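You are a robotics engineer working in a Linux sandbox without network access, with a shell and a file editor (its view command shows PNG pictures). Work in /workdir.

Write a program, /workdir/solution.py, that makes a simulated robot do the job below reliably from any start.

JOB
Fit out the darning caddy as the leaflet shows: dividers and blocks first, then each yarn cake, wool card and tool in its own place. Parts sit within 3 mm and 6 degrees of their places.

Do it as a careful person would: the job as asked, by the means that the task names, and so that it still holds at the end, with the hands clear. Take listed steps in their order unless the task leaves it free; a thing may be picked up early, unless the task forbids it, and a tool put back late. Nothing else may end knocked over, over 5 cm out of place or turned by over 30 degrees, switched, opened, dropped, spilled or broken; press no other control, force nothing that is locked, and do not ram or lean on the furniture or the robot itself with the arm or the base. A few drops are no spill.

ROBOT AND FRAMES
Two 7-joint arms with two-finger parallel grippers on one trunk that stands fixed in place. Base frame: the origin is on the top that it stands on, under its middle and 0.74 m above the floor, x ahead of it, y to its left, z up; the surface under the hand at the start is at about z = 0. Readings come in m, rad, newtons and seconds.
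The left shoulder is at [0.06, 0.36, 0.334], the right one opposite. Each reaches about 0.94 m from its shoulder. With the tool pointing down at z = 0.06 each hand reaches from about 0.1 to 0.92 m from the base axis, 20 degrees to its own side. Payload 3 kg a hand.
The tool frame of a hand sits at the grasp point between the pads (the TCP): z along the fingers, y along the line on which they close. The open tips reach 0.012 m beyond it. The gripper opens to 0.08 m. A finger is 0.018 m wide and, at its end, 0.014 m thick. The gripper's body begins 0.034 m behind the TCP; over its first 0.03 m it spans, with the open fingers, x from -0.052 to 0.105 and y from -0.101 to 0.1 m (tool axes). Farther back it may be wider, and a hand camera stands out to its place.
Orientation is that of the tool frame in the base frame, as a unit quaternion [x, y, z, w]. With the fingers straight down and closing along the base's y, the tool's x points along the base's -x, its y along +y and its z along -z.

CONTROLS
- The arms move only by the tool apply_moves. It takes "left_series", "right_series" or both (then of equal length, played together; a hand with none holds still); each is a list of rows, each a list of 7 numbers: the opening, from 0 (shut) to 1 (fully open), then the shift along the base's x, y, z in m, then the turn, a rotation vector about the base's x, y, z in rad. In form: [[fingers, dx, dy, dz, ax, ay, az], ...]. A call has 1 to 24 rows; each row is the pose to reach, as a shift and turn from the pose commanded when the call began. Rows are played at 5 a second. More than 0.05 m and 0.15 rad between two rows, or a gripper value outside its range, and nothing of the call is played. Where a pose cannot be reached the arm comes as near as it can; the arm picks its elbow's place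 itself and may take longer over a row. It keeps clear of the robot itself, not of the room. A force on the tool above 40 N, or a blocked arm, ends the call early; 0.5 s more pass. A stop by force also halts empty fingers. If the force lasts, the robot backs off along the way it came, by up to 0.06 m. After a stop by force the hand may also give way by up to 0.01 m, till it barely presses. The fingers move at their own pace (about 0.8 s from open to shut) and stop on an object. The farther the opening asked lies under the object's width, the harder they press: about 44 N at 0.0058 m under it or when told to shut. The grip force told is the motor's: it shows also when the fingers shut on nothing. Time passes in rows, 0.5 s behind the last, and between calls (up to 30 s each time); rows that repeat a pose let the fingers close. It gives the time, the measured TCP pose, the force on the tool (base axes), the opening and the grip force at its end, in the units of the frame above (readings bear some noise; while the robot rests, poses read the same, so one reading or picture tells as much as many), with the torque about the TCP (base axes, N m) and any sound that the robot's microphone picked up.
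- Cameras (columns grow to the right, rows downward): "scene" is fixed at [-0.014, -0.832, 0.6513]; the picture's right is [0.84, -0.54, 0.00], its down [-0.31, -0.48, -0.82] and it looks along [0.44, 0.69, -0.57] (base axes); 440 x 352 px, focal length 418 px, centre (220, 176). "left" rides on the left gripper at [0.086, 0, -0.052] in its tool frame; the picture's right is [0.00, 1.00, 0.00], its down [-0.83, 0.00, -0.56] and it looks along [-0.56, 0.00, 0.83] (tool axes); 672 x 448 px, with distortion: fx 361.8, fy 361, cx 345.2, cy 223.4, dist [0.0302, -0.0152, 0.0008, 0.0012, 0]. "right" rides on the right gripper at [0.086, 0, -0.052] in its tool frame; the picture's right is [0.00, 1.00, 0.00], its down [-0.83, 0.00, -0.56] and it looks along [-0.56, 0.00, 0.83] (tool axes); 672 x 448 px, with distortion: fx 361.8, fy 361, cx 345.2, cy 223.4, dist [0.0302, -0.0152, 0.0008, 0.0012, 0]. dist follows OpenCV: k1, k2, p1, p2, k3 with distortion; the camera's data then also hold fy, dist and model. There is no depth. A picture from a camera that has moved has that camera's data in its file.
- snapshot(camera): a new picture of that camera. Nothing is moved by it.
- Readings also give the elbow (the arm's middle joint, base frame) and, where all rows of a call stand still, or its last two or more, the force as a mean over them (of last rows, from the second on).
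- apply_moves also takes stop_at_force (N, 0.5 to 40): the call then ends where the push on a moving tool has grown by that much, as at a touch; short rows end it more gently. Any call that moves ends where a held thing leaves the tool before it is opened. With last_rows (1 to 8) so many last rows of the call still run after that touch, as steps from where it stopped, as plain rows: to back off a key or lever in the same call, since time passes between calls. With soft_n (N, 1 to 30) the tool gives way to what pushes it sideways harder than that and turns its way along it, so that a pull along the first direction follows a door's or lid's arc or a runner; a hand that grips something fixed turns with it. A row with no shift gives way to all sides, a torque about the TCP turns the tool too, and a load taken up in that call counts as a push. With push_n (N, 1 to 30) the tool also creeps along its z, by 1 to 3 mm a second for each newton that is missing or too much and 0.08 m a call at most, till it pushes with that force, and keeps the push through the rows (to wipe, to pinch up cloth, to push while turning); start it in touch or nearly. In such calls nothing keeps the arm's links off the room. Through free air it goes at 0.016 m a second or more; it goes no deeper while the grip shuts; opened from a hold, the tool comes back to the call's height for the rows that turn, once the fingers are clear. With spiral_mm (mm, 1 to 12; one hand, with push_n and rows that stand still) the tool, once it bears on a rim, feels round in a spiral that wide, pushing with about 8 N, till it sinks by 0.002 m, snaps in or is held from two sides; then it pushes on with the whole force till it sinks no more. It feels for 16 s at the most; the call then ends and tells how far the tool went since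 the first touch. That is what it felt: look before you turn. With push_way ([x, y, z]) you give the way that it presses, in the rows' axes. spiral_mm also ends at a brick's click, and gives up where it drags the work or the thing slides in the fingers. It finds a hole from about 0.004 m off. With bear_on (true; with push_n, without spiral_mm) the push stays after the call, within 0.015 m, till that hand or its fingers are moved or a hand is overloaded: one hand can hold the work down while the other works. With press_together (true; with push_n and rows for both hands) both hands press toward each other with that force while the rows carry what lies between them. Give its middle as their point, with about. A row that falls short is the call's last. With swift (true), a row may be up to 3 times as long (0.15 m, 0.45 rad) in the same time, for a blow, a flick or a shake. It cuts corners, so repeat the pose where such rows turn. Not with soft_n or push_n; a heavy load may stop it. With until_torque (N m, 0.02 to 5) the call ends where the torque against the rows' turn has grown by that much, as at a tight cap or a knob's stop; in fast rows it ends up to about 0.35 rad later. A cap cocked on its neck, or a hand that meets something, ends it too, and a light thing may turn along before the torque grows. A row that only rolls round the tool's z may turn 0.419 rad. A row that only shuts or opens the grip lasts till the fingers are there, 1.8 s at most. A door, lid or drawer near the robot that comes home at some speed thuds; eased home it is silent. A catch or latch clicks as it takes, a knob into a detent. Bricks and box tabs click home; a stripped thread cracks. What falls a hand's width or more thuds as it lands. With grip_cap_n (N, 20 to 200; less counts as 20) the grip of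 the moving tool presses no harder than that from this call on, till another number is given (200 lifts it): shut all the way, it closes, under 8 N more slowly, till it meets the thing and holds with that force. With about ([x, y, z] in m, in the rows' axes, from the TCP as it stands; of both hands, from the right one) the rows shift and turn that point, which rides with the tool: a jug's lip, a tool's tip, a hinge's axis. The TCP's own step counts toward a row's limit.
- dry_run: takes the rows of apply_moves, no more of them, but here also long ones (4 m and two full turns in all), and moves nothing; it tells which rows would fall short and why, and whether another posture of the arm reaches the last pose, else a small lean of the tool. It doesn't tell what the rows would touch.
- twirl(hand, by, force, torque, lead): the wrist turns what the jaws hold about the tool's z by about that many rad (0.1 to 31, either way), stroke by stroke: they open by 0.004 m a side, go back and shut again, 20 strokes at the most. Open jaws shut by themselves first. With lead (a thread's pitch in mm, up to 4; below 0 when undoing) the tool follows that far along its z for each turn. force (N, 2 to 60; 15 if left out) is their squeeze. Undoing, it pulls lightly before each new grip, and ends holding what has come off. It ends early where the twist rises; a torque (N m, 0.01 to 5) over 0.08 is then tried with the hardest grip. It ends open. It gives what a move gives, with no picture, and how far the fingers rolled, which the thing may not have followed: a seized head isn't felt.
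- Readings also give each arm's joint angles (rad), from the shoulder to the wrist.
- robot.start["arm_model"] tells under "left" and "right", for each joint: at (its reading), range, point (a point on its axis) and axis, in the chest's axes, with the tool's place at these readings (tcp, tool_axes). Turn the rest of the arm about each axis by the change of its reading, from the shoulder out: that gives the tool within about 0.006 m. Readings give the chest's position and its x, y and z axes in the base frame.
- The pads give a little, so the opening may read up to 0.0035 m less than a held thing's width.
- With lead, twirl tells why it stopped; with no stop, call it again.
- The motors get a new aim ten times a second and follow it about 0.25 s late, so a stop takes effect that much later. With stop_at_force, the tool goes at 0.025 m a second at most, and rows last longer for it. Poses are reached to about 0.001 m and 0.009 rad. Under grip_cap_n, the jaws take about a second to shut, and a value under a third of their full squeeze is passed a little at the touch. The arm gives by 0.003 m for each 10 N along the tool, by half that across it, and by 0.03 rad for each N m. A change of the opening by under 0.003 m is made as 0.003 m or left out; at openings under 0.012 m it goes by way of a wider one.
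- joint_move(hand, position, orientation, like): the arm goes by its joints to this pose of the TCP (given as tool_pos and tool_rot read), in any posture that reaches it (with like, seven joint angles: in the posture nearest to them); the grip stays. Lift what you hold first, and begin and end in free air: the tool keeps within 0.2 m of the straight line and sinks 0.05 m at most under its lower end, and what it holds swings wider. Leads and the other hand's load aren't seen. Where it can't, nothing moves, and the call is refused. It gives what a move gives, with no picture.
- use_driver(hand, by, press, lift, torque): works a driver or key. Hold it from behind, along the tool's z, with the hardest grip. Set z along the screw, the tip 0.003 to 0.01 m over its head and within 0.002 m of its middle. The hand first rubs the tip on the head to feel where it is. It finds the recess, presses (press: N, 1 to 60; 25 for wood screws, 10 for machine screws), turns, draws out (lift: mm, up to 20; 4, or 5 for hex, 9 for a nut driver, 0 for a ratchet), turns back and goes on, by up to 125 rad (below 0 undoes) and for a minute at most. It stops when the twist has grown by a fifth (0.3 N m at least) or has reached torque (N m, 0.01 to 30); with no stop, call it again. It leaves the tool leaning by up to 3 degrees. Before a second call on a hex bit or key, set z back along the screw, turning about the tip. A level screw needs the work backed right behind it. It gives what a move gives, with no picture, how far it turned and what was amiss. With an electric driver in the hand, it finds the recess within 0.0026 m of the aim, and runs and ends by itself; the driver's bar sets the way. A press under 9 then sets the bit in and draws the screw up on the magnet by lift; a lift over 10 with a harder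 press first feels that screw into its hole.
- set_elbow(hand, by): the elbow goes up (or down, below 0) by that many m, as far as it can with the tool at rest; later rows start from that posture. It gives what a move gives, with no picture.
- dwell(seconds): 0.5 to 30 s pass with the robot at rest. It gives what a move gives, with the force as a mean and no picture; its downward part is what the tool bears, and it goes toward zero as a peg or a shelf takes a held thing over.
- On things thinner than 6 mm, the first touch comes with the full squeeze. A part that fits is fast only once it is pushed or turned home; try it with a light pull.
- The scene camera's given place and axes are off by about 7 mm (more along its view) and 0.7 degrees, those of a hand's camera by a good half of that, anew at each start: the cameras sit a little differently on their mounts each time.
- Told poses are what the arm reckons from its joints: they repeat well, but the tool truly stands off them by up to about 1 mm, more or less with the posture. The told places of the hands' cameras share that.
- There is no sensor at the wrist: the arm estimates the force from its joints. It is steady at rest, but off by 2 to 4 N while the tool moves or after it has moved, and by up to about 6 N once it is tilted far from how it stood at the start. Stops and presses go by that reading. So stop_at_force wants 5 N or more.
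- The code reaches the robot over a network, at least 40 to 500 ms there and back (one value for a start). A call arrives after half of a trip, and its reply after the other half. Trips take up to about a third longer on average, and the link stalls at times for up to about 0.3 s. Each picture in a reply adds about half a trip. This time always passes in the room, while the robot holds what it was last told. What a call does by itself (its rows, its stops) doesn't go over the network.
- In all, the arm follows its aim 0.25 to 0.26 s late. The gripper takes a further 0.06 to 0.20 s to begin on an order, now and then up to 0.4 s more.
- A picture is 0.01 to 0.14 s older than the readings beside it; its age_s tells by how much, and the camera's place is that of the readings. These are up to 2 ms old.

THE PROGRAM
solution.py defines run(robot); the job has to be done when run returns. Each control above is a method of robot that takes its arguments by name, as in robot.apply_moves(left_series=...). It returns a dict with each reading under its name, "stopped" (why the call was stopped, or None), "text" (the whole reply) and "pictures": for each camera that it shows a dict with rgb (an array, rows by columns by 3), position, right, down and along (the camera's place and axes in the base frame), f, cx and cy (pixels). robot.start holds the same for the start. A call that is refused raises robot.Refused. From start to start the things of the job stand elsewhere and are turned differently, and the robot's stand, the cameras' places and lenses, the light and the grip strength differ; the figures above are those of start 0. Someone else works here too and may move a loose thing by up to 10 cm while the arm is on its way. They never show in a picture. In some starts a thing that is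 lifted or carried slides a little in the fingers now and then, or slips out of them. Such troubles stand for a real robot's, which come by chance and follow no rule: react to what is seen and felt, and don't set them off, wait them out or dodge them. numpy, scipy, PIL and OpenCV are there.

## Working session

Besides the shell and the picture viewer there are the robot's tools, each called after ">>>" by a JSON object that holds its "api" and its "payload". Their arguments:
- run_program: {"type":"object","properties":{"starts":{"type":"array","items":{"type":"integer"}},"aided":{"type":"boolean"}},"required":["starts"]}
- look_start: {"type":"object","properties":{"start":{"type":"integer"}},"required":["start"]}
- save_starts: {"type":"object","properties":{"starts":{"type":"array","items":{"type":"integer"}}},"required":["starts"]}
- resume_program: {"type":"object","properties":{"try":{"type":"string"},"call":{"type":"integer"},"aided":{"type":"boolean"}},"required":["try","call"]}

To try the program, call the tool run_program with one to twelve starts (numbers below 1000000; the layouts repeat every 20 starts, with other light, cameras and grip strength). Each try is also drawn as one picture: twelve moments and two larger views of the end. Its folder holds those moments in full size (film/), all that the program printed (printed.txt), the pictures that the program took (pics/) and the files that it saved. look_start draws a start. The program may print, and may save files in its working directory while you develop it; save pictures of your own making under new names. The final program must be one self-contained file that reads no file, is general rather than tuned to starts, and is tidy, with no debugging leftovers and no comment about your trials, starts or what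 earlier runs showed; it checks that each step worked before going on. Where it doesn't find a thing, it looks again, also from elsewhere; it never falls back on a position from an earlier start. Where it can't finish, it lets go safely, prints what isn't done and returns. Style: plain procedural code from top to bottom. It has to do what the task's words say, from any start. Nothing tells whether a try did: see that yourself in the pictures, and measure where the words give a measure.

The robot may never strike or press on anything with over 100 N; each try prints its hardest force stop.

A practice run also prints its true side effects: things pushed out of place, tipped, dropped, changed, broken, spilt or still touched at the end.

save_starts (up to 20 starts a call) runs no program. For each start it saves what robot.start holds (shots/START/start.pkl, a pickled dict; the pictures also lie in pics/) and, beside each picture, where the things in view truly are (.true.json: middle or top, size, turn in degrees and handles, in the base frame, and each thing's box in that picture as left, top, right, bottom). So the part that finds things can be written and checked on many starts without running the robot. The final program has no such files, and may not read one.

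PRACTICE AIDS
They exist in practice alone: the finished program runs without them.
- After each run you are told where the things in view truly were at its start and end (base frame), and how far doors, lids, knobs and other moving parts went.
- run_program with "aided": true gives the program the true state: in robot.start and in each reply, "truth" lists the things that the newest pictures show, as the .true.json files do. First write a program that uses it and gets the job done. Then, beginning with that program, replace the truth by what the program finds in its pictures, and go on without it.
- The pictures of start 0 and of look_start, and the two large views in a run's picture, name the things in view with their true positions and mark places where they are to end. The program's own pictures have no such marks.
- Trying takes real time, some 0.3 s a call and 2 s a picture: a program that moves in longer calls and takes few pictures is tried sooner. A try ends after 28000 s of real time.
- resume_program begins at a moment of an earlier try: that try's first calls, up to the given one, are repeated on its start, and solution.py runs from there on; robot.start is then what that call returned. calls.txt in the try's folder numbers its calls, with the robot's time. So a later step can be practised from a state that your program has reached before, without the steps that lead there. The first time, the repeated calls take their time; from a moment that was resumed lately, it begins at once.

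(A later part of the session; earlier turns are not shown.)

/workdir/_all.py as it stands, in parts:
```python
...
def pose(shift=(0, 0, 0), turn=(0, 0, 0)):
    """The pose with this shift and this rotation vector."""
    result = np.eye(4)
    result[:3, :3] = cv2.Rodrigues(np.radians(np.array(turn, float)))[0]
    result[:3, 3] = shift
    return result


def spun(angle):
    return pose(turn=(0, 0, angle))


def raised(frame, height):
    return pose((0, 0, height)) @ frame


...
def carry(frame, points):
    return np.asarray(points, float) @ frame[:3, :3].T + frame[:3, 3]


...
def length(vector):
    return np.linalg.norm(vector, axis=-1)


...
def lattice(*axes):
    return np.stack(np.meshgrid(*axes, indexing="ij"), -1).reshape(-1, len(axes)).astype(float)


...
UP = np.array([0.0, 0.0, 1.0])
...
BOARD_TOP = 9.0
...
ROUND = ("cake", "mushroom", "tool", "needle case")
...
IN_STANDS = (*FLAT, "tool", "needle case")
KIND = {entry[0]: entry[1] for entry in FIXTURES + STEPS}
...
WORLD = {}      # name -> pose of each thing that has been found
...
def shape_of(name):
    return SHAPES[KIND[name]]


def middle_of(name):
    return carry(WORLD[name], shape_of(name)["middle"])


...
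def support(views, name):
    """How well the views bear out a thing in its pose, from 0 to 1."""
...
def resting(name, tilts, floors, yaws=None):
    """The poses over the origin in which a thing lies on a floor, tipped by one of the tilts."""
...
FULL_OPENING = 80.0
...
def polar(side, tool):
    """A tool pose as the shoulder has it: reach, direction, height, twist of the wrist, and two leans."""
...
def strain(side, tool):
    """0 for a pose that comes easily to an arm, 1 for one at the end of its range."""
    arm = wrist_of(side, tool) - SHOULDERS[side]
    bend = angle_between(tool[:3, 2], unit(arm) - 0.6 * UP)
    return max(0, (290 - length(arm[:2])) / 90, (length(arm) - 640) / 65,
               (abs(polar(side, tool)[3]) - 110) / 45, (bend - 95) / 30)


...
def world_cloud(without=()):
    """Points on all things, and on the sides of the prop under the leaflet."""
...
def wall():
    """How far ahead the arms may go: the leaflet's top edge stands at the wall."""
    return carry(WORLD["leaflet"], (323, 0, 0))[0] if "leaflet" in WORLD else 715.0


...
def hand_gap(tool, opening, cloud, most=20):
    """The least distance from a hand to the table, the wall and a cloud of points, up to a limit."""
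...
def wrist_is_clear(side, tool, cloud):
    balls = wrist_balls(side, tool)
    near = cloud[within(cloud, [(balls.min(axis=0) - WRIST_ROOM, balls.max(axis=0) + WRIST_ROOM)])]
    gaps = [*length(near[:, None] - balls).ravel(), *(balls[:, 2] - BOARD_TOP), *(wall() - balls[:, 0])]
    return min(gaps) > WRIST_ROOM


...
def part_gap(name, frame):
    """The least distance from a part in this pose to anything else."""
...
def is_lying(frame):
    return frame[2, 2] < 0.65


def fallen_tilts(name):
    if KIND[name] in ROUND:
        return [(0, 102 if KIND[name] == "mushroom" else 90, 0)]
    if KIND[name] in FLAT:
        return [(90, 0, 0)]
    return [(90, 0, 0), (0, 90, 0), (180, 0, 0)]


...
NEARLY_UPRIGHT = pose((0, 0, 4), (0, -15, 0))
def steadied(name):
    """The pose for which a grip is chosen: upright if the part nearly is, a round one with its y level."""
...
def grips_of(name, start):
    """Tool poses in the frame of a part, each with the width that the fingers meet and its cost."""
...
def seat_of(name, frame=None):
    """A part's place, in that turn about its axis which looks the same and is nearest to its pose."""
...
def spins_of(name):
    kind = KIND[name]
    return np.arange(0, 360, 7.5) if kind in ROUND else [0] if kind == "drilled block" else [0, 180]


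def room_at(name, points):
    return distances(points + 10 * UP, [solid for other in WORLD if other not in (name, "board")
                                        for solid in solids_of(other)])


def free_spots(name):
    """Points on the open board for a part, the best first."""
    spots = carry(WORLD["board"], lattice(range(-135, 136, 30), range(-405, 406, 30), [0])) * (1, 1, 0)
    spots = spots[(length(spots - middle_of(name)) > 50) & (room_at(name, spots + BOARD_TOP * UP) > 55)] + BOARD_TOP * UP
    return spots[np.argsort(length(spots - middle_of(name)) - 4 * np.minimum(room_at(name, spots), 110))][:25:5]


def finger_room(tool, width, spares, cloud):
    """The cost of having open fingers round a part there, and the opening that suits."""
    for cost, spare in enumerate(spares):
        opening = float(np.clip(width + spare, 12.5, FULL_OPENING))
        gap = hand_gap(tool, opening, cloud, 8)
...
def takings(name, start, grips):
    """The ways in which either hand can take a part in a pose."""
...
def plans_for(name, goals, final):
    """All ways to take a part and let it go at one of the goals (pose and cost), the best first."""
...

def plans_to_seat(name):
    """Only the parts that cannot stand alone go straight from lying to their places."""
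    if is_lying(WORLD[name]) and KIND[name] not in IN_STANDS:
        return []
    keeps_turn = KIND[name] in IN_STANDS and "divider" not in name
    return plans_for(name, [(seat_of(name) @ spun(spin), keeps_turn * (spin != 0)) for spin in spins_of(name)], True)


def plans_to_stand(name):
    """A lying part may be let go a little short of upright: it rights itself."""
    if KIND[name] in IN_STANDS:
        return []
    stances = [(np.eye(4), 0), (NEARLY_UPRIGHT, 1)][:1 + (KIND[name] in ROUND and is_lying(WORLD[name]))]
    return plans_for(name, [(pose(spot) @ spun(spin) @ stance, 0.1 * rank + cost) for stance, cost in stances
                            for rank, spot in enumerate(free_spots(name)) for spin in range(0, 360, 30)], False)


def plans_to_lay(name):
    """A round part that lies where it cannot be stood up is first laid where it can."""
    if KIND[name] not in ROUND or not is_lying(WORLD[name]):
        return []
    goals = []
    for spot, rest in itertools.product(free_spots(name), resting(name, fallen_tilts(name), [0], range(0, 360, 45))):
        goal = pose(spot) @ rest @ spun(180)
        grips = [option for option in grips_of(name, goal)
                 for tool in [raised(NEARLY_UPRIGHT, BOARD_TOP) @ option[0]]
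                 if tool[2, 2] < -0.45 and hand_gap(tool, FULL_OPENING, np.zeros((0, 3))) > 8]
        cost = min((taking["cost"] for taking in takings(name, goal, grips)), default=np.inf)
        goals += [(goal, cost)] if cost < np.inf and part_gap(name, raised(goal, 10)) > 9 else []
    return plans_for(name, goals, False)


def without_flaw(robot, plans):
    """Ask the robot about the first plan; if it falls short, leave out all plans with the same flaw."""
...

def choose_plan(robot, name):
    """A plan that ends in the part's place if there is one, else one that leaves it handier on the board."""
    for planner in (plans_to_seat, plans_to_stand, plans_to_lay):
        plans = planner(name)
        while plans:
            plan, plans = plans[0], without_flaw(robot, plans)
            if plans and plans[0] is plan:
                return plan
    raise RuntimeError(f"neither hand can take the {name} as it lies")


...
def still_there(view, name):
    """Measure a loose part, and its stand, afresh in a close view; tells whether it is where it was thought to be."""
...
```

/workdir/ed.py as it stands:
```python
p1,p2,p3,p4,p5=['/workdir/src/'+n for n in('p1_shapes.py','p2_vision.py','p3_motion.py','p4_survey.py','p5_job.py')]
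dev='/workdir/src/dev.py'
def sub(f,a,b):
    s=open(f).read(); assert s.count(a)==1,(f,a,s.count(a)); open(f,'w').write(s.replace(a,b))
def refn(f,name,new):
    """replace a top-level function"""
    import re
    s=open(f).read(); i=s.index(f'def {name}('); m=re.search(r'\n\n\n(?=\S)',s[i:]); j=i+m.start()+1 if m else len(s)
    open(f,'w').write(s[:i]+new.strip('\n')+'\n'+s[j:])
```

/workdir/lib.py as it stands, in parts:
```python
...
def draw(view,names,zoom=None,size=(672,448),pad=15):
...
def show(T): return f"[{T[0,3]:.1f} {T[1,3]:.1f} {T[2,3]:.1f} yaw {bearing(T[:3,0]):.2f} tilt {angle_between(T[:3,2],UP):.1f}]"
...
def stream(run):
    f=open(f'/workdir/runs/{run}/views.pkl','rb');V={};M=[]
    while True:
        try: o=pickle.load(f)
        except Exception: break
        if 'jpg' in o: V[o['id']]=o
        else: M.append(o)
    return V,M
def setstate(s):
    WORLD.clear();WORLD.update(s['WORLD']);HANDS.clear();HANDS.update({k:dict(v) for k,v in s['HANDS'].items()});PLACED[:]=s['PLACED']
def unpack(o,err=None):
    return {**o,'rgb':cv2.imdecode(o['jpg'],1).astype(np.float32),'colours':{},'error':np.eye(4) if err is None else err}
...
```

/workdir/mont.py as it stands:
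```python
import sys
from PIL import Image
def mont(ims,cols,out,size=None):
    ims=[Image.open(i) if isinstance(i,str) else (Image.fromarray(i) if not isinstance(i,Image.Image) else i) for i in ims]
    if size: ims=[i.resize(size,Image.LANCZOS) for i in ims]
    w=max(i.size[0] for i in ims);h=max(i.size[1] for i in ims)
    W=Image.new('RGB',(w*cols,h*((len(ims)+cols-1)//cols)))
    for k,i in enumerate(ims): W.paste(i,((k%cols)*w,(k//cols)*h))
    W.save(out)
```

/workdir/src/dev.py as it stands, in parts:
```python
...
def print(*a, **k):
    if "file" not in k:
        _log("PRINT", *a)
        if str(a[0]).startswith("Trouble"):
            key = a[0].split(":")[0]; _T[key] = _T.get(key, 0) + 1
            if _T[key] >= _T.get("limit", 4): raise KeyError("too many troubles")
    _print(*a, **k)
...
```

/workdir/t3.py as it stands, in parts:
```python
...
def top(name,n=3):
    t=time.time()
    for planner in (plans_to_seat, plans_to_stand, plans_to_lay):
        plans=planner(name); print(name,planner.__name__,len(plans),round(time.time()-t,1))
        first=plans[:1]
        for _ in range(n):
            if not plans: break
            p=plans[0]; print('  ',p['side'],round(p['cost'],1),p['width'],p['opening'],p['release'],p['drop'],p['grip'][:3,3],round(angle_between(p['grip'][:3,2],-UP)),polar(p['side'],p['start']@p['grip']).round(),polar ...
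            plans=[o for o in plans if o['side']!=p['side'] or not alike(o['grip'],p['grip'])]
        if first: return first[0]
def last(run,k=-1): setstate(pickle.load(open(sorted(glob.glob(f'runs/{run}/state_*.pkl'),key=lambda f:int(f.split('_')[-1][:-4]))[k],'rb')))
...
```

View /workdir/v/a.png

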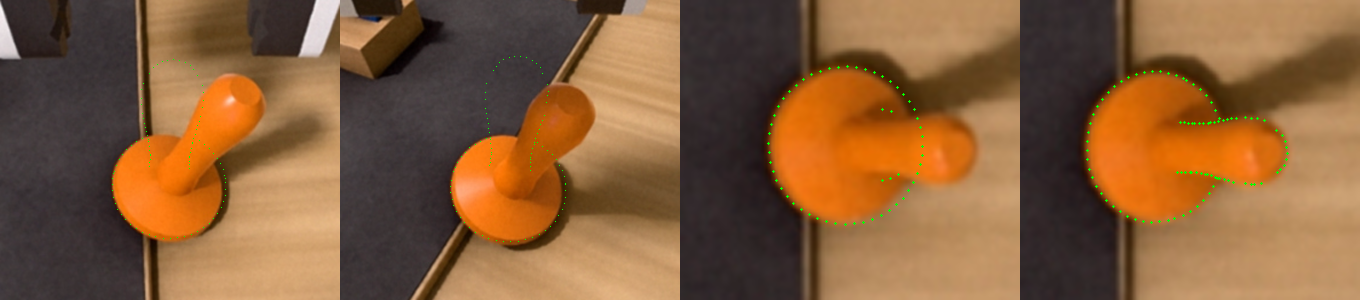

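```bash
cd /workdir && grep -n "PART mushroom" -A12 runs/021_start43/trace.txt | cut -c1-330; cat runs/018_*/trace.txt runs/021_start{22,36,38,40,43,54,21}/trace.txt | grep " still " | sed -E 's/.*still ([a-z ]+) (True|False).*s=([0-9.]+)/\1 \3/' | awk '{k=$(NF-1); a[k]=a[k]" "$NF} END{for(k in a) print k, a[k]}' | while read k r; do echo $k $(echo $r | tr ' ' '\n' | sort -n | tr '\n' ' '); done
```

```text
145:[372 576s] PART mushroom
146-[372 576s] PRINT Trouble with the mushroom: neither hand can take the mushroom as it lies.
147-[396 633s]   find mushroom True [601.2 -200.7 27.3 yaw 171.0 tilt 103.2] 0.70 v 108 6
148-[396 633s] PRINT Trouble with the mushroom: neither hand can take the mushroom as it lies.
149-[418 686s]   find mushroom True [601.3 -200.7 27.3 yaw -170.3 tilt 103.6] 0.75 v 114 6
150-[418 686s] PRINT Trouble with the mushroom: neither hand can take the mushroom as it lies.
151-[418 686s] Traceback (most recent call last):
152-  File "solution.py", line 1716, in fit_part
153-    move_part(robot, name)
154-    ~~~~~~~~~^^^^^^^^^^^^^
155-  File "solution.py", line 1670, in move_part
156-    MISSES.append(choose_plan(robot, name))
157-                  ~~~~~~~~~~~^^^^^^^^^^^^^
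cake 0.41 0.49 0.49 0.51 0.55 0.55 0.56 0.57 0.57 0.58 0.58 0.58 0.59 0.59 0.60 0.61 0.62 0.63 0.63 0.63 0.63 0.63 0.63 0.64 0.64 0.65 0.66 0.66 0.67 0.67 0.67 0.68 0.69 0.70 0.76 0.81
divider 0.07 0.26 0.73 0.74 0.75 0.75 0.78 0.79 0.79 0.80 0.81 0.83 0.83 0.83 0.83 0.83 0.83 0.84 0.84 0.86 0.86 0.86 0.86 0.86 0.86 0.87 0.87 0.88 0.88 0.88 0.88 0.89 0.89 0.90 0.90 0.90 0.91 0.91 0.91 0.91 0.91 0.92
mushroom 0.00 0.28 0.29 0.32 0.40 0.55 0.66 0.69 0.69 0.70 0.70 0.73 0.74
block 0.84 0.84 0.86 0.88 0.89 0.89 0.89 0.89 0.89 0.89 0.89 0.90 0.91 0.91 0.91 0.91 0.91 0.91 0.92 0.92 0.92 0.92 0.92 0.93 0.93
hook 0.57 0.60 0.67 0.70 0.71 0.71 0.73 0.74 0.75 0.78 0.79 0.80 0.83 0.84 0.84 0.84
card 0.24 0.26 0.26 0.32 0.41 0.44 0.45 0.47 0.50 0.50 0.50 0.50 0.51 0.54 0.55 0.55 0.56 0.57 0.60 0.63 0.66 0.69 0.70 0.71 0.72 0.72
pick 0.60 0.65 0.66 0.69 0.71 0.72 0.76 0.77
case 0.46 0.50 0.51 0.54 0.56 0.57 0.69 0.72
```

```bash
cd /workdir && cat > t5.py <<'EOF'
from t3 import *
last('021_start43')
name='mushroom'
print(show(WORLD[name]),wall())
start=steadied(name)
tk=list(takings(name,start,grips_of(name,start)))
for t in tk: print(t['side'],t['width'],t['grip'][:3,3],polar(t['side'],start@t['grip']),round(t['cost'],1))
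print(free_spots(name), room_at(name,free_spots(name)))
cloud=world_cloud([name])
for grip,width,c in grips_of(name,start):
    tool=start@grip
    if width==50 and abs(polar('right',tool)[3])<125: print(polar('right',tool)[3:].round(),round(strain('right',tool),2),wrist_is_clear('right',tool,cloud),round(hand_gap(tool,57,cloud),1),round(hand_gap(raised(np.eye(4),500) @ grip, width + 7, carry(raised(np.eye(4),500), shape_of(name)["cloud"])),1))
EOF
python3 t5.py
```

```text
[601.5 -201.0 26.7 yaw -170.10 tilt 103.2] 765.4390826438444
left 50 [-0. -0.  8.] [785.57 -45.63  24.84 -93.44   0.    21.75] 3.2
right 50 [-0. -0.  8.] [571.69  16.09  24.84 114.84   0.    21.75] 2.1
left 50 [-0. -0.  8.] [785.57 -45.63  24.84 -93.44   0.    26.75] 2.9
right 50 [-0. -0.  8.] [571.69  16.09  24.84 114.84   0.    26.75] 2.0
left 50 [-0. -0.  8.] [785.57 -45.63  24.84 -93.44   0.    31.75] 2.8
right 50 [-0. -0.  8.] [571.69  16.09  24.84 114.84   0.    31.75] 2.1
[[ 519.29 -335.08    9.  ]
 [ 490.11   -5.01    9.  ]
 [ 429.29 -334.86    9.  ]
 [ 490.25   54.99    9.  ]
 [ 520.4   114.92    9.  ]] [58.94 62.92 58.92 62.97 62.17]
[115.  -0. -58.] 0.96 False -107.4 3.0
[115.  -0. -53.] 0.69 False -98.4 1.4
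[115.  -0. -48.] 0.41 False -87.4 -2.2
[115.   0. -43.] 0.13 False -74.6 -3.2
[115.   0. -38.] 0.11 True -60.1 -2.2
[115.   0. -33.] 0.11 True -44.0 2.4
[115.   0. -28.] 0.11 True -26.4 3.8
[115.   0. -23.] 0.11 True -22.2 3.8
[115.   0. -18.] 0.11 True -22.2 3.8
[115.   0. -13.] 0.11 True -17.5 3.8
[115.   0.  -8.] 0.11 True -12.1 3.8
[115.   0.  -3.] 0.11 True -9.1 3.8
[115.   0.   2.] 0.11 True -5.6 3.8
[115.   0.   7.] 0.11 True -4.7 3.8
[115.   0.  12.] 0.11 True -3.2 3.8
[115.   0.  17.] 0.11 True 0.0 3.8
[115.   0.  22.] 0.11 True 3.1 3.8
[115.   0.  27.] 0.11 True 4.1 3.8
[115.   0.  32.] 0.11 True 4.1 3.8
[-65.  -0. -32.] 0 True -14.8 3.8
[-65.  -0. -27.] 0 True -13.2 3.8
[-65.  -0. -22.] 0 True -8.9 3.8
[-65.  -0. -17.] 0 True -5.2 3.8
[-65.  -0. -12.] 0 True -3.2 3.8
[-65.  -0.  -7.] 0 True -4.7 3.8
[-65.  -0.  -2.] 0 True -5.6 3.8
[-65.  -0.   3.] 0 True -9.1 3.8
[-65.  -0.   8.] 0 True -12.1 3.8
[-65.  -0.  13.] 0 True -17.5 3.8
[-65.  -0.  18.] 0 True -22.2 3.8
[-65.  -0.  23.] 0 True -22.2 3.8
[-65.  -0.  28.] 0 True -26.4 3.8
[-65.  -0.  33.] 0 True -44.0 3.8
[-65.  -0.  38.] 0 True -60.1 3.8
[-65.  -0.  43.] 0.13 False -74.6 1.3
[-65.  -0.  48.] 0.41 False -87.4 -3.1
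[-65.  -0.  53.] 0.69 False -98.4 -7.1
[-65.  -0.  58.] 0.96 False -107.4 -10.7
```

```bash
cd /workdir && python3 - <<'EOF'
from ed import *
refn(p5,'free_spots','''
def free_spots(name):
    """Points on the open board for a part, well apart from each other, the best first."""
    points = carry(WORLD["board"], lattice(range(-135, 136, 15), range(-405, 406, 15), [0])) * (1, 1, 0)
    points, spots = points + BOARD_TOP * UP, []
    room = room_at(name, points)
    for index in np.argsort(length(points - middle_of(name)) - 6 * np.minimum(room, 120)):
        if room[index] > 50 and all(length(points[index] - other) > 65 for other in [middle_of(name), *spots]):
            spots.append(points[index])
    return spots[:12]
''')
refn(p5,'plans_to_seat','''
def plans_to_seat(name):
    """Only the parts that cannot stand alone go straight from lying to their places."""
    if not is_lying(WORLD[name]) or KIND[name] in IN_STANDS:
        keeps_turn = KIND[name] in IN_STANDS and "divider" not in name
        goals = [(seat_of(name) @ spun(spin), keeps_turn * (spin != 0)) for spin in spins_of(name)]
        yield plans_for(name, goals, True)
''')
refn(p5,'plans_to_stand','''
def plans_to_stand(name):
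    """A lying part may be let go a little short of upright: it rights itself."""
    stances = [(np.eye(4), 0), (NEARLY_UPRIGHT, 1)][:1 + (KIND[name] in ROUND and is_lying(WORLD[name]))]
    spots = [] if KIND[name] in IN_STANDS else free_spots(name)
    for first in range(0, len(spots), 4):
        goals = [(pose(spot) @ spun(spin) @ stance, 0.1 * rank + cost) for stance, cost in stances
                 for rank, spot in enumerate(spots[first:first + 4]) for spin in range(0, 360, 30)]
        yield plans_for(name, goals, False)
''')
refn(p5,'plans_to_lay','''
def plans_to_lay(name):
    """A round part that lies where it cannot be stood up is first laid where it can."""
    for spot in free_spots(name) if KIND[name] in ROUND and is_lying(WORLD[name]) else []:
        goals = []
        for rest in resting(name, fallen_tilts(name), [0], range(0, 360, 30)):
            goal = pose(spot) @ rest @ spun(180)
            grips = [option for option in grips_of(name, goal)
                     for tool in [raised(NEARLY_UPRIGHT, BOARD_TOP) @ option[0]]
                     if tool[2, 2] < -0.45 and hand_gap(tool, FULL_OPENING, np.zeros((0, 3))) > 8]
            costs = [taking["cost"] for taking in takings(name, goal, grips)]
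            if len(costs) > 3 and part_gap(name, raised(goal, 10)) > 9:
                goals.append((goal, min(costs)))
        yield plans_for(name, goals, False)
''')
refn(p5,'choose_plan','''
def choose_plan(robot, name):
    """A plan that ends in the part's place if there is one, else one that leaves it handier on the board."""
    for plans in itertools.chain(plans_to_seat(name), plans_to_stand(name), plans_to_lay(name)):
        while plans:
            plan, plans = plans[0], without_flaw(robot, plans)
            if plans and plans[0] is plan:
                return plan
    raise RuntimeError(f"neither hand can take the {name} as it lies")
''')
s=open('t3.py').read().replace("plans=planner(name);","plans=next((p for p in planner(name) if p),[]);")
open('t3.py','w').write(s)
EOF
cat > t5.py <<'EOF'
from t3 import *
last('021_start43'); print(np.array(free_spots('mushroom')))
p=top('mushroom')
WORLD['mushroom']=p['goal']; top('mushroom')
EOF
python3 t5.py
```

```text
[[ 505.11   -5.04    9.  ]
 [ 249.29 -334.41    9.  ]
 [ 519.29 -335.08    9.  ]
 [ 384.29 -334.75    9.  ]
 [ 505.29   69.96    9.  ]
 [ 521.07  384.92    9.  ]
 [ 475.74  250.03    9.  ]
 [ 505.48  144.96    9.  ]
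 [ 490.92  324.99    9.  ]
 [ 249.59 -214.41    9.  ]
 [ 249.77 -139.41    9.  ]
 [ 491.22  444.99    9.  ]]
mushroom plans_to_seat 0 0.0
mushroom plans_to_stand 0 2.0
mushroom plans_to_lay 12 6.5
   right 5.3 50 57.0 64.0 0 [-0. -0.  8.] 135 [572.  16.  25. 115.   0.  32.] [218.   2.  33. -77.   0.  33.] [284.9 -355.0 35.1 yaw 150.00 tilt 102.0] [-0.85  0.49 -0.21]
   left 5.5 50 57.0 64.0 0 [-0. -0.  8.] 135 [786. -46.  25. -93.   0.  32.] [697. -77.  33. -88.   0.  33.] [213.7 -313.9 35.1 yaw -30.00 tilt 102.0] [ 0.85 -0.49 -0.21]
mushroom plans_to_seat 0 0.0
mushroom plans_to_stand 197 5.6
   left 3.7 19 43.0 33.0 0 [ 6.01 -0.   70.72] 55 [699. -76.  26. -89.  -0.  47.] [572. -71.  80.  86.  -0. -55.] [249.7 -184.4 9.0 yaw 150.00 tilt 0.0] [0. 0. 1.]
   left 4.4 19 43.0 33.0 0 [ 5.75 -0.   70.78] 80 [699. -76.  26.  91.   0. -22.] [574. -70.  83. -35.   0.  65.] [249.7 -184.4 13.0 yaw -150.00 tilt 15.0] [0.22 0.13 0.97]
   left 4.6 19 43.0 33.0 0 [ 6.02 -0.   70.72] 75 [699. -76.  26. -89.  -0.  27.] [586. -70.  83.  85.  -0. -60.] [249.7 -184.4 13.0 yaw 150.00 tilt 15.0] [ 0.22 -0.13  0.97]
```

```bash
cd /workdir && python3 - <<'EOF'
from ed import *
refn(p5,'plans_to_seat','''
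def plans_to_seat(name):
    """Only the parts that cannot stand alone go straight from lying to their places."""
    if is_lying(WORLD[name]) and KIND[name] not in IN_STANDS:
        return []
    keeps_turn = KIND[name] in IN_STANDS and "divider" not in name
    return plans_for(name, [(seat_of(name) @ spun(spin), keeps_turn * (spin != 0)) for spin in spins_of(name)], True)
''')
refn(p5,'plans_to_stand','''
def plans_to_stand(name):
    """A lying part may be let go a little short of upright: it rights itself."""
    if KIND[name] in IN_STANDS:
        return []
    stances = [(np.eye(4), 0), (NEARLY_UPRIGHT, 1)][:1 + (KIND[name] in ROUND and is_lying(WORLD[name]))]
    return plans_for(name, [(pose(spot) @ spun(spin) @ stance, 0.05 * rank + cost) for stance, cost in stances
                            for rank, spot in enumerate(free_spots(name)) for spin in range(0, 360, 30)], False)
''')
refn(p5,'plans_to_lay','''
def plans_to_lay(name):
    """A round part that lies where it cannot be stood up is first laid where it can."""
    if KIND[name] not in ROUND or not is_lying(WORLD[name]):
        return []
    goals = []
    for spot, rest in itertools.product(free_spots(name), resting(name, fallen_tilts(name), [0], range(0, 360, 30))):
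        goal = pose(spot) @ rest @ spun(180)
        grips = [option for option in grips_of(name, goal)
                 for tool in [raised(NEARLY_UPRIGHT, BOARD_TOP) @ option[0]]
                 if tool[2, 2] < -0.45 and hand_gap(tool, FULL_OPENING, np.zeros((0, 3))) > 8]
        costs = [taking["cost"] for taking in takings(name, goal, grips)]
        if costs and part_gap(name, raised(goal, 10)) > 9:
            goals.append((goal, min(costs) + 3 / len(costs)))
    return plans_for(name, goals, False)
''')
refn(p5,'choose_plan','''
def choose_plan(robot, name):
    """A plan that ends in the part's place if there is one, else one that leaves it handier on the board."""
    for planner in (plans_to_seat, plans_to_stand, plans_to_lay):
        plans = planner(name)
        while plans:
            plan, plans = plans[0], without_flaw(robot, plans)
            if plans and plans[0] is plan:
                return plan
    raise RuntimeError(f"neither hand can take the {name} as it lies")
''')
s=open('t3.py').read().replace("plans=next((p for p in planner(name) if p),[]);","plans=planner(name);")
open('t3.py','w').write(s)
EOF
python3 t5.py | tail -12
```

```text
 [ 249.77 -139.41    9.  ]
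 [ 491.22  444.99    9.  ]]
mushroom plans_to_seat 0 0.0
mushroom plans_to_stand 0 1.4
mushroom plans_to_lay 130 25.9
   left 4.3 50 57.0 64.0 0 [-0. -0.  8.] 135 [786. -46.  25. -93.   0.  32.] [481.   6.  33.  99.   0.  33.] [541.6 420.5 35.1 yaw -120.00 tilt 102.0] [-0.49 -0.85 -0.21]
   right 4.6 50 57.0 64.0 0 [-0. -0.  8.] 130 [572.  16.  25. 115.   0.  27.] [490.   5.  33. -20.   0.  28.] [554.9 -314.5 35.1 yaw -150.00 tilt 102.0] [-0.85 -0.49 -0.21]
mushroom plans_to_seat 0 0.0
mushroom plans_to_stand 995 25.8
   left 1.9 19 43.0 33.0 0 [ 6.01  0.   70.72] 55 [446.  -0.  26. -75.  -0.  47.] [432.  -4.  80. -41.  -0. -55.] [490.9 325.0 9.0 yaw 90.00 tilt 0.0] [0. 0. 1.]
   left 2.1 19 43.0 33.0 0 [ 3.33 -0.   61.29] 85 [451.   1.  26. 104.   0. -17.] [442.  13.  73. -58.   0.  70.] [491.2 445.0 13.0 yaw -90.00 tilt 15.0] [0.   0.26 0.97]
   left 2.3 19 43.0 33.0 0 [ 6.19  0.   70.68] 70 [446.  -0.  26. -75.  -0.  32.] [444.  10.  83. -25.  -0. -55.] [491.2 445.0 13.0 yaw 120.00 tilt 15.0] [ 0.13 -0.22  0.97]
```

```bash
cd /workdir && grep -n "PART right short" -A14 runs/021_start21/trace.txt | cut -c1-230; cat > t8.py <<'EOF'
from lib import *
V,M=stream('021_start21'); out=[]
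ids=sorted(V)[-16:]
print([(i,V[i]['side'],V[i]['call']) for i in ids])
for i in (ids[1],ids[2],ids[3],ids[8]):
    setstate(V[ids[8]]['before']); out.append(draw(unpack(V[i]),['right short divider'],['rack','right short divider'],size=(340,300),pad=30))
mont(out,4,'v/a.png',(340,300))
EOF
python3 t8.py
```

```text
56:[141 250s] PART right short divider
57-[145 259s] PLAN right short divider [251.6 258.0 13.6 yaw 90.0 tilt 0.5] right cost 1.8 open 28.0 rel 18.0 drop 0 final True grip [-17.0, 0.0, 32.0] pitch 0 take [631.0, 72.0, 46.0, -27.0, 0.0, 0.0] leave [397.0, 49.0, 50.0, 86
58-[148 264s]   still right short divider True [251.7 259.2 13.5 yaw 90.0 tilt 0.4] v38 s=0.91
59-[152 271s]   took op 3.6
60-[152 271s]   rim 30
61-[153 272s]   reply apply_moves stopped in row 6 (right hand): the held thing left the tool; the commanded pose is now the measured one
62-[153 272s] PRINT Trouble with the right short divider: the right short divider slipped out of the fingers.
63-[177 321s]   find right short divider True [332.2 258.6 13.1 yaw 87.0 tilt 0.5] 0.53 v 39 6
64-[179 321s] PLAN right short divider [332.2 258.6 13.1 yaw 87.0 tilt 0.5] right cost 2.2 open 49.0 rel 39.0 drop 0 final True grip [0.0, 0.0, 47.0] pitch 0 take [676.0, 66.0, 60.0, 66.0, 0.0, 0.0] leave [386.0, 51.0, 65.0, -6.0,
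65-[183 333s]   still right short divider True [334.7 257.4 12.8 yaw 86.7 tilt 3.0] v45 s=0.26
66-[186 338s] PRINT Trouble with the right short divider: the fingers did not close on the right short divider.
67-[210 387s]   find right short divider True [331.2 255.2 13.1 yaw 86.8 tilt 1.3] 0.51 v 46 6
68-[212 387s] PLAN right short divider [331.2 255.2 13.1 yaw 86.8 tilt 1.3] right cost 2.5 open 49.0 rel 39.0 drop 0 final True grip [0.0, 0.0, 47.0] pitch 0 take [672.0, 66.0, 60.0, -114.0, 0.0, 0.0] leave [386.0, 51.0, 65.0, -6.
69-[215 395s]   still right short divider False [331.2 255.2 13.1 yaw 86.8 tilt 1.3] v52 s=0.07
70-[215 395s] PRINT Trouble with the right short divider: the right short divider is not where it was.
[(37, 'left', 141), (38, 'right', 148), (39, 'left', 158), (40, 'left', 163), (41, 'left', 166), (42, 'right', 169), (43, 'right', 174), (44, 'right', 177), (45, 'right', 183), (46, 'left', 191), (47, 'left', 196), (48, 'left', 199), (49, 'right', 202), (50, 'right', 207), (51, 'right', 210), (52, 'right', 215)]
```

View /workdir/v/a.png

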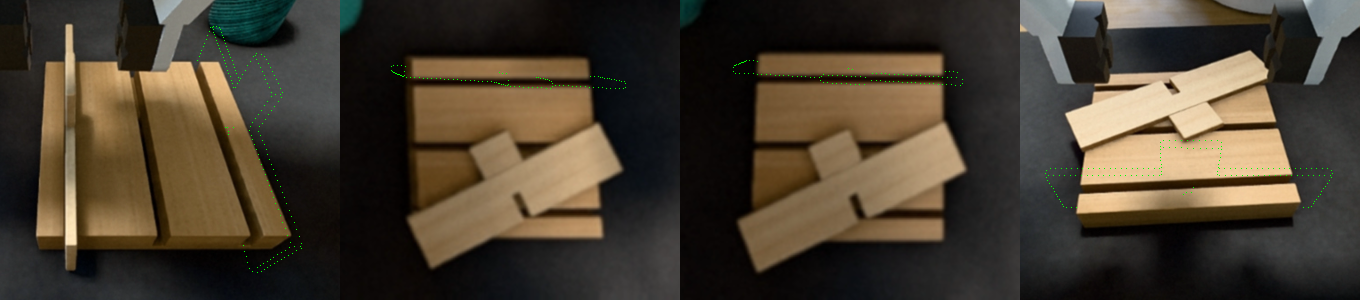

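```bash
cd /workdir && cat runs/018_*/trace.txt runs/021_start{22,36,38,40,43,54,21}/trace.txt | grep " find " | grep True | sed -E 's/.*find ([a-z ]+) True.*\] ([0-9.]+) v.*/\1 \2/' | awk '{k=$(NF-1); if(k=="hook"||k=="card")k=$1 k; a[k]=a[k]" "$NF} END{for(k in a) print k, a[k]}' | while read k r; do echo $k $(echo $r | tr ' ' '\n' | sort -n | awk '{a[NR]=$1} END{print a[1],a[2],a[3],"med",a[int(NR/2)],"max",a[NR]}'); done; grep -h -B3 "slipped out" runs/*/trace.txt | grep -v "rim\|still" | cut -c1-140
```

```text
pinkcard 0.82 0.84 0.85 med 0.87 max 0.91
cake 0.67 0.70 0.71 med 0.83 max 0.93
divider 0.51 0.53 0.84 med 0.89 max 0.96
stand 0.78 0.81 0.82 med 0.91 max 0.96
mushroom 0.59 0.63 0.63 med 0.75 max 0.82
basket 0.31 0.33 0.34 med 0.37 max 0.55
crochethook 0.50 0.50 0.51 med 0.54 max 0.76
latchhook 0.56 0.57 0.58 med 0.70 max 0.85
block 0.90 0.91 0.92 med 0.93 max 0.96
board 0.54 0.64 0.65 med 0.73 max 0.89
bluecard 0.86 0.86 0.87 med 0.88 max 0.93
leaflet 0.36 0.40 0.46 med 0.67 max 0.86
pick 0.68 0.75 0.76 med 0.79 max 0.89
caddy 0.59 0.60 0.61 med 0.66 max 0.77
case 0.67 0.69 0.71 med 0.75 max 0.82
greencard 0.77 0.79 0.81 med 0.83 max 0.87
rack 0.74 0.75 0.75 med 0.77 max 0.82
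[183 328s]   reply apply_moves stopped in row 7 (right hand): the held thing left the tool; the commanded pose is now the measured one
[183 328s]   took op 44.900000000000006
[184 331s] PRINT Trouble with the slotted block: the slotted block slipped out of the fingers.
--
[144 250s] PLAN right short divider [339.5 361.3 12.8 yaw 90.2 tilt 0.5] left cost 2.5 open 49.0 rel 39.0 drop 0 final True grip [0.0, 0.0, 
[151 262s]   reply apply_moves stopped in row 6 (left hand): the held thing left the tool; the commanded pose is now the measured one
[151 262s] PRINT Trouble with the right short divider: the right short divider slipped out of the fingers.
--
[258 438s]   reply apply_moves stopped in row 7 (left hand): the held thing left the tool; the commanded pose is now the measured one
[258 438s]   took op 36.3
[259 442s] PRINT Trouble with the drilled block: the drilled block slipped out of the fingers.
--
[152 271s]   took op 3.6
[153 272s]   reply apply_moves stopped in row 6 (right hand): the held thing left the tool; the commanded pose is now the measured one
[153 272s] PRINT Trouble with the right short divider: the right short divider slipped out of the fingers.
```

```bash
cd /workdir && grep -h "still.*card" runs/021_*/trace.txt | cut -d' ' -f5- | sed 's/\[.*tilt//' | tr '\n' ';'; cat > t8.py <<'EOF'
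from lib import *
out=[]
for run in ('021_start40','021_start22'):
    V,M=stream(run)
    for m in M:
        if m['tag'].startswith('still') and 'card' in m['tag']:
            i=m['ids'][0]; name=m['tag'][6:]; setstate(V[i]['before']); v=unpack(V[i]); r=still_there(v,name)
            print(run,i,name,r,round(support([v],name),2),show(V[i]['before']['WORLD'][name]),show(WORLD[name]))
            if len(out)<4: out.append(draw(v,[name,'card stand'],[name],size=(340,340),pad=40))
mont(out,4,'v/a.png',(340,340))
EOF
python3 t8.py
```

```text
still green card True  7.7] v117 s=0.50;still pink card True  2.9] v127 s=0.41;still blue card True  5.6] v137 s=0.50;still green card True  5.3] v110 s=0.70;still pink card True  5.4] v120 s=0.50;still blue card True  4.4] v130 s=0.55;still green card True  5.1] v132 s=0.71;still pink card True  4.7] v142 s=0.57;still blue card True  1.7] v154 s=0.60;still green card True  2.7] v116 s=0.56;still pink card False  1.8] v126 s=0.26;still pink card True  5.0] v133 s=0.44;still blue card True  4.5] v143 s=0.72;021_start40 116 green card True 0.57 [472.9 -333.9 12.8 yaw -90.28 tilt 2.3] [473.5 -334.2 12.7 yaw -90.38 tilt 2.7]
021_start40 126 pink card False 0.27 [472.9 -268.3 12.8 yaw -90.12 tilt 1.8] [472.9 -268.3 12.8 yaw -90.12 tilt 1.8]
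021_start40 133 pink card True 0.45 [471.5 -268.8 12.9 yaw -91.74 tilt 2.0] [469.6 -267.5 12.7 yaw -91.95 tilt 4.7]
021_start40 143 blue card True 0.72 [469.0 -400.6 12.4 yaw -90.79 tilt 1.7] [468.7 -400.5 12.0 yaw -91.03 tilt 4.6]
021_start22 117 green card True 0.49 [424.2 -284.8 12.8 yaw -89.97 tilt 3.2] [427.9 -283.9 12.6 yaw -90.24 tilt 7.7]
021_start22 127 pink card True 0.48 [423.1 -217.7 12.4 yaw -90.02 tilt 1.4] [425.0 -217.3 12.3 yaw -90.27 tilt 3.0]
021_start22 137 blue card True 0.5 [424.9 -350.6 12.2 yaw 89.74 tilt 2.7] [430.2 -350.1 12.2 yaw 91.27 tilt 5.6]
```

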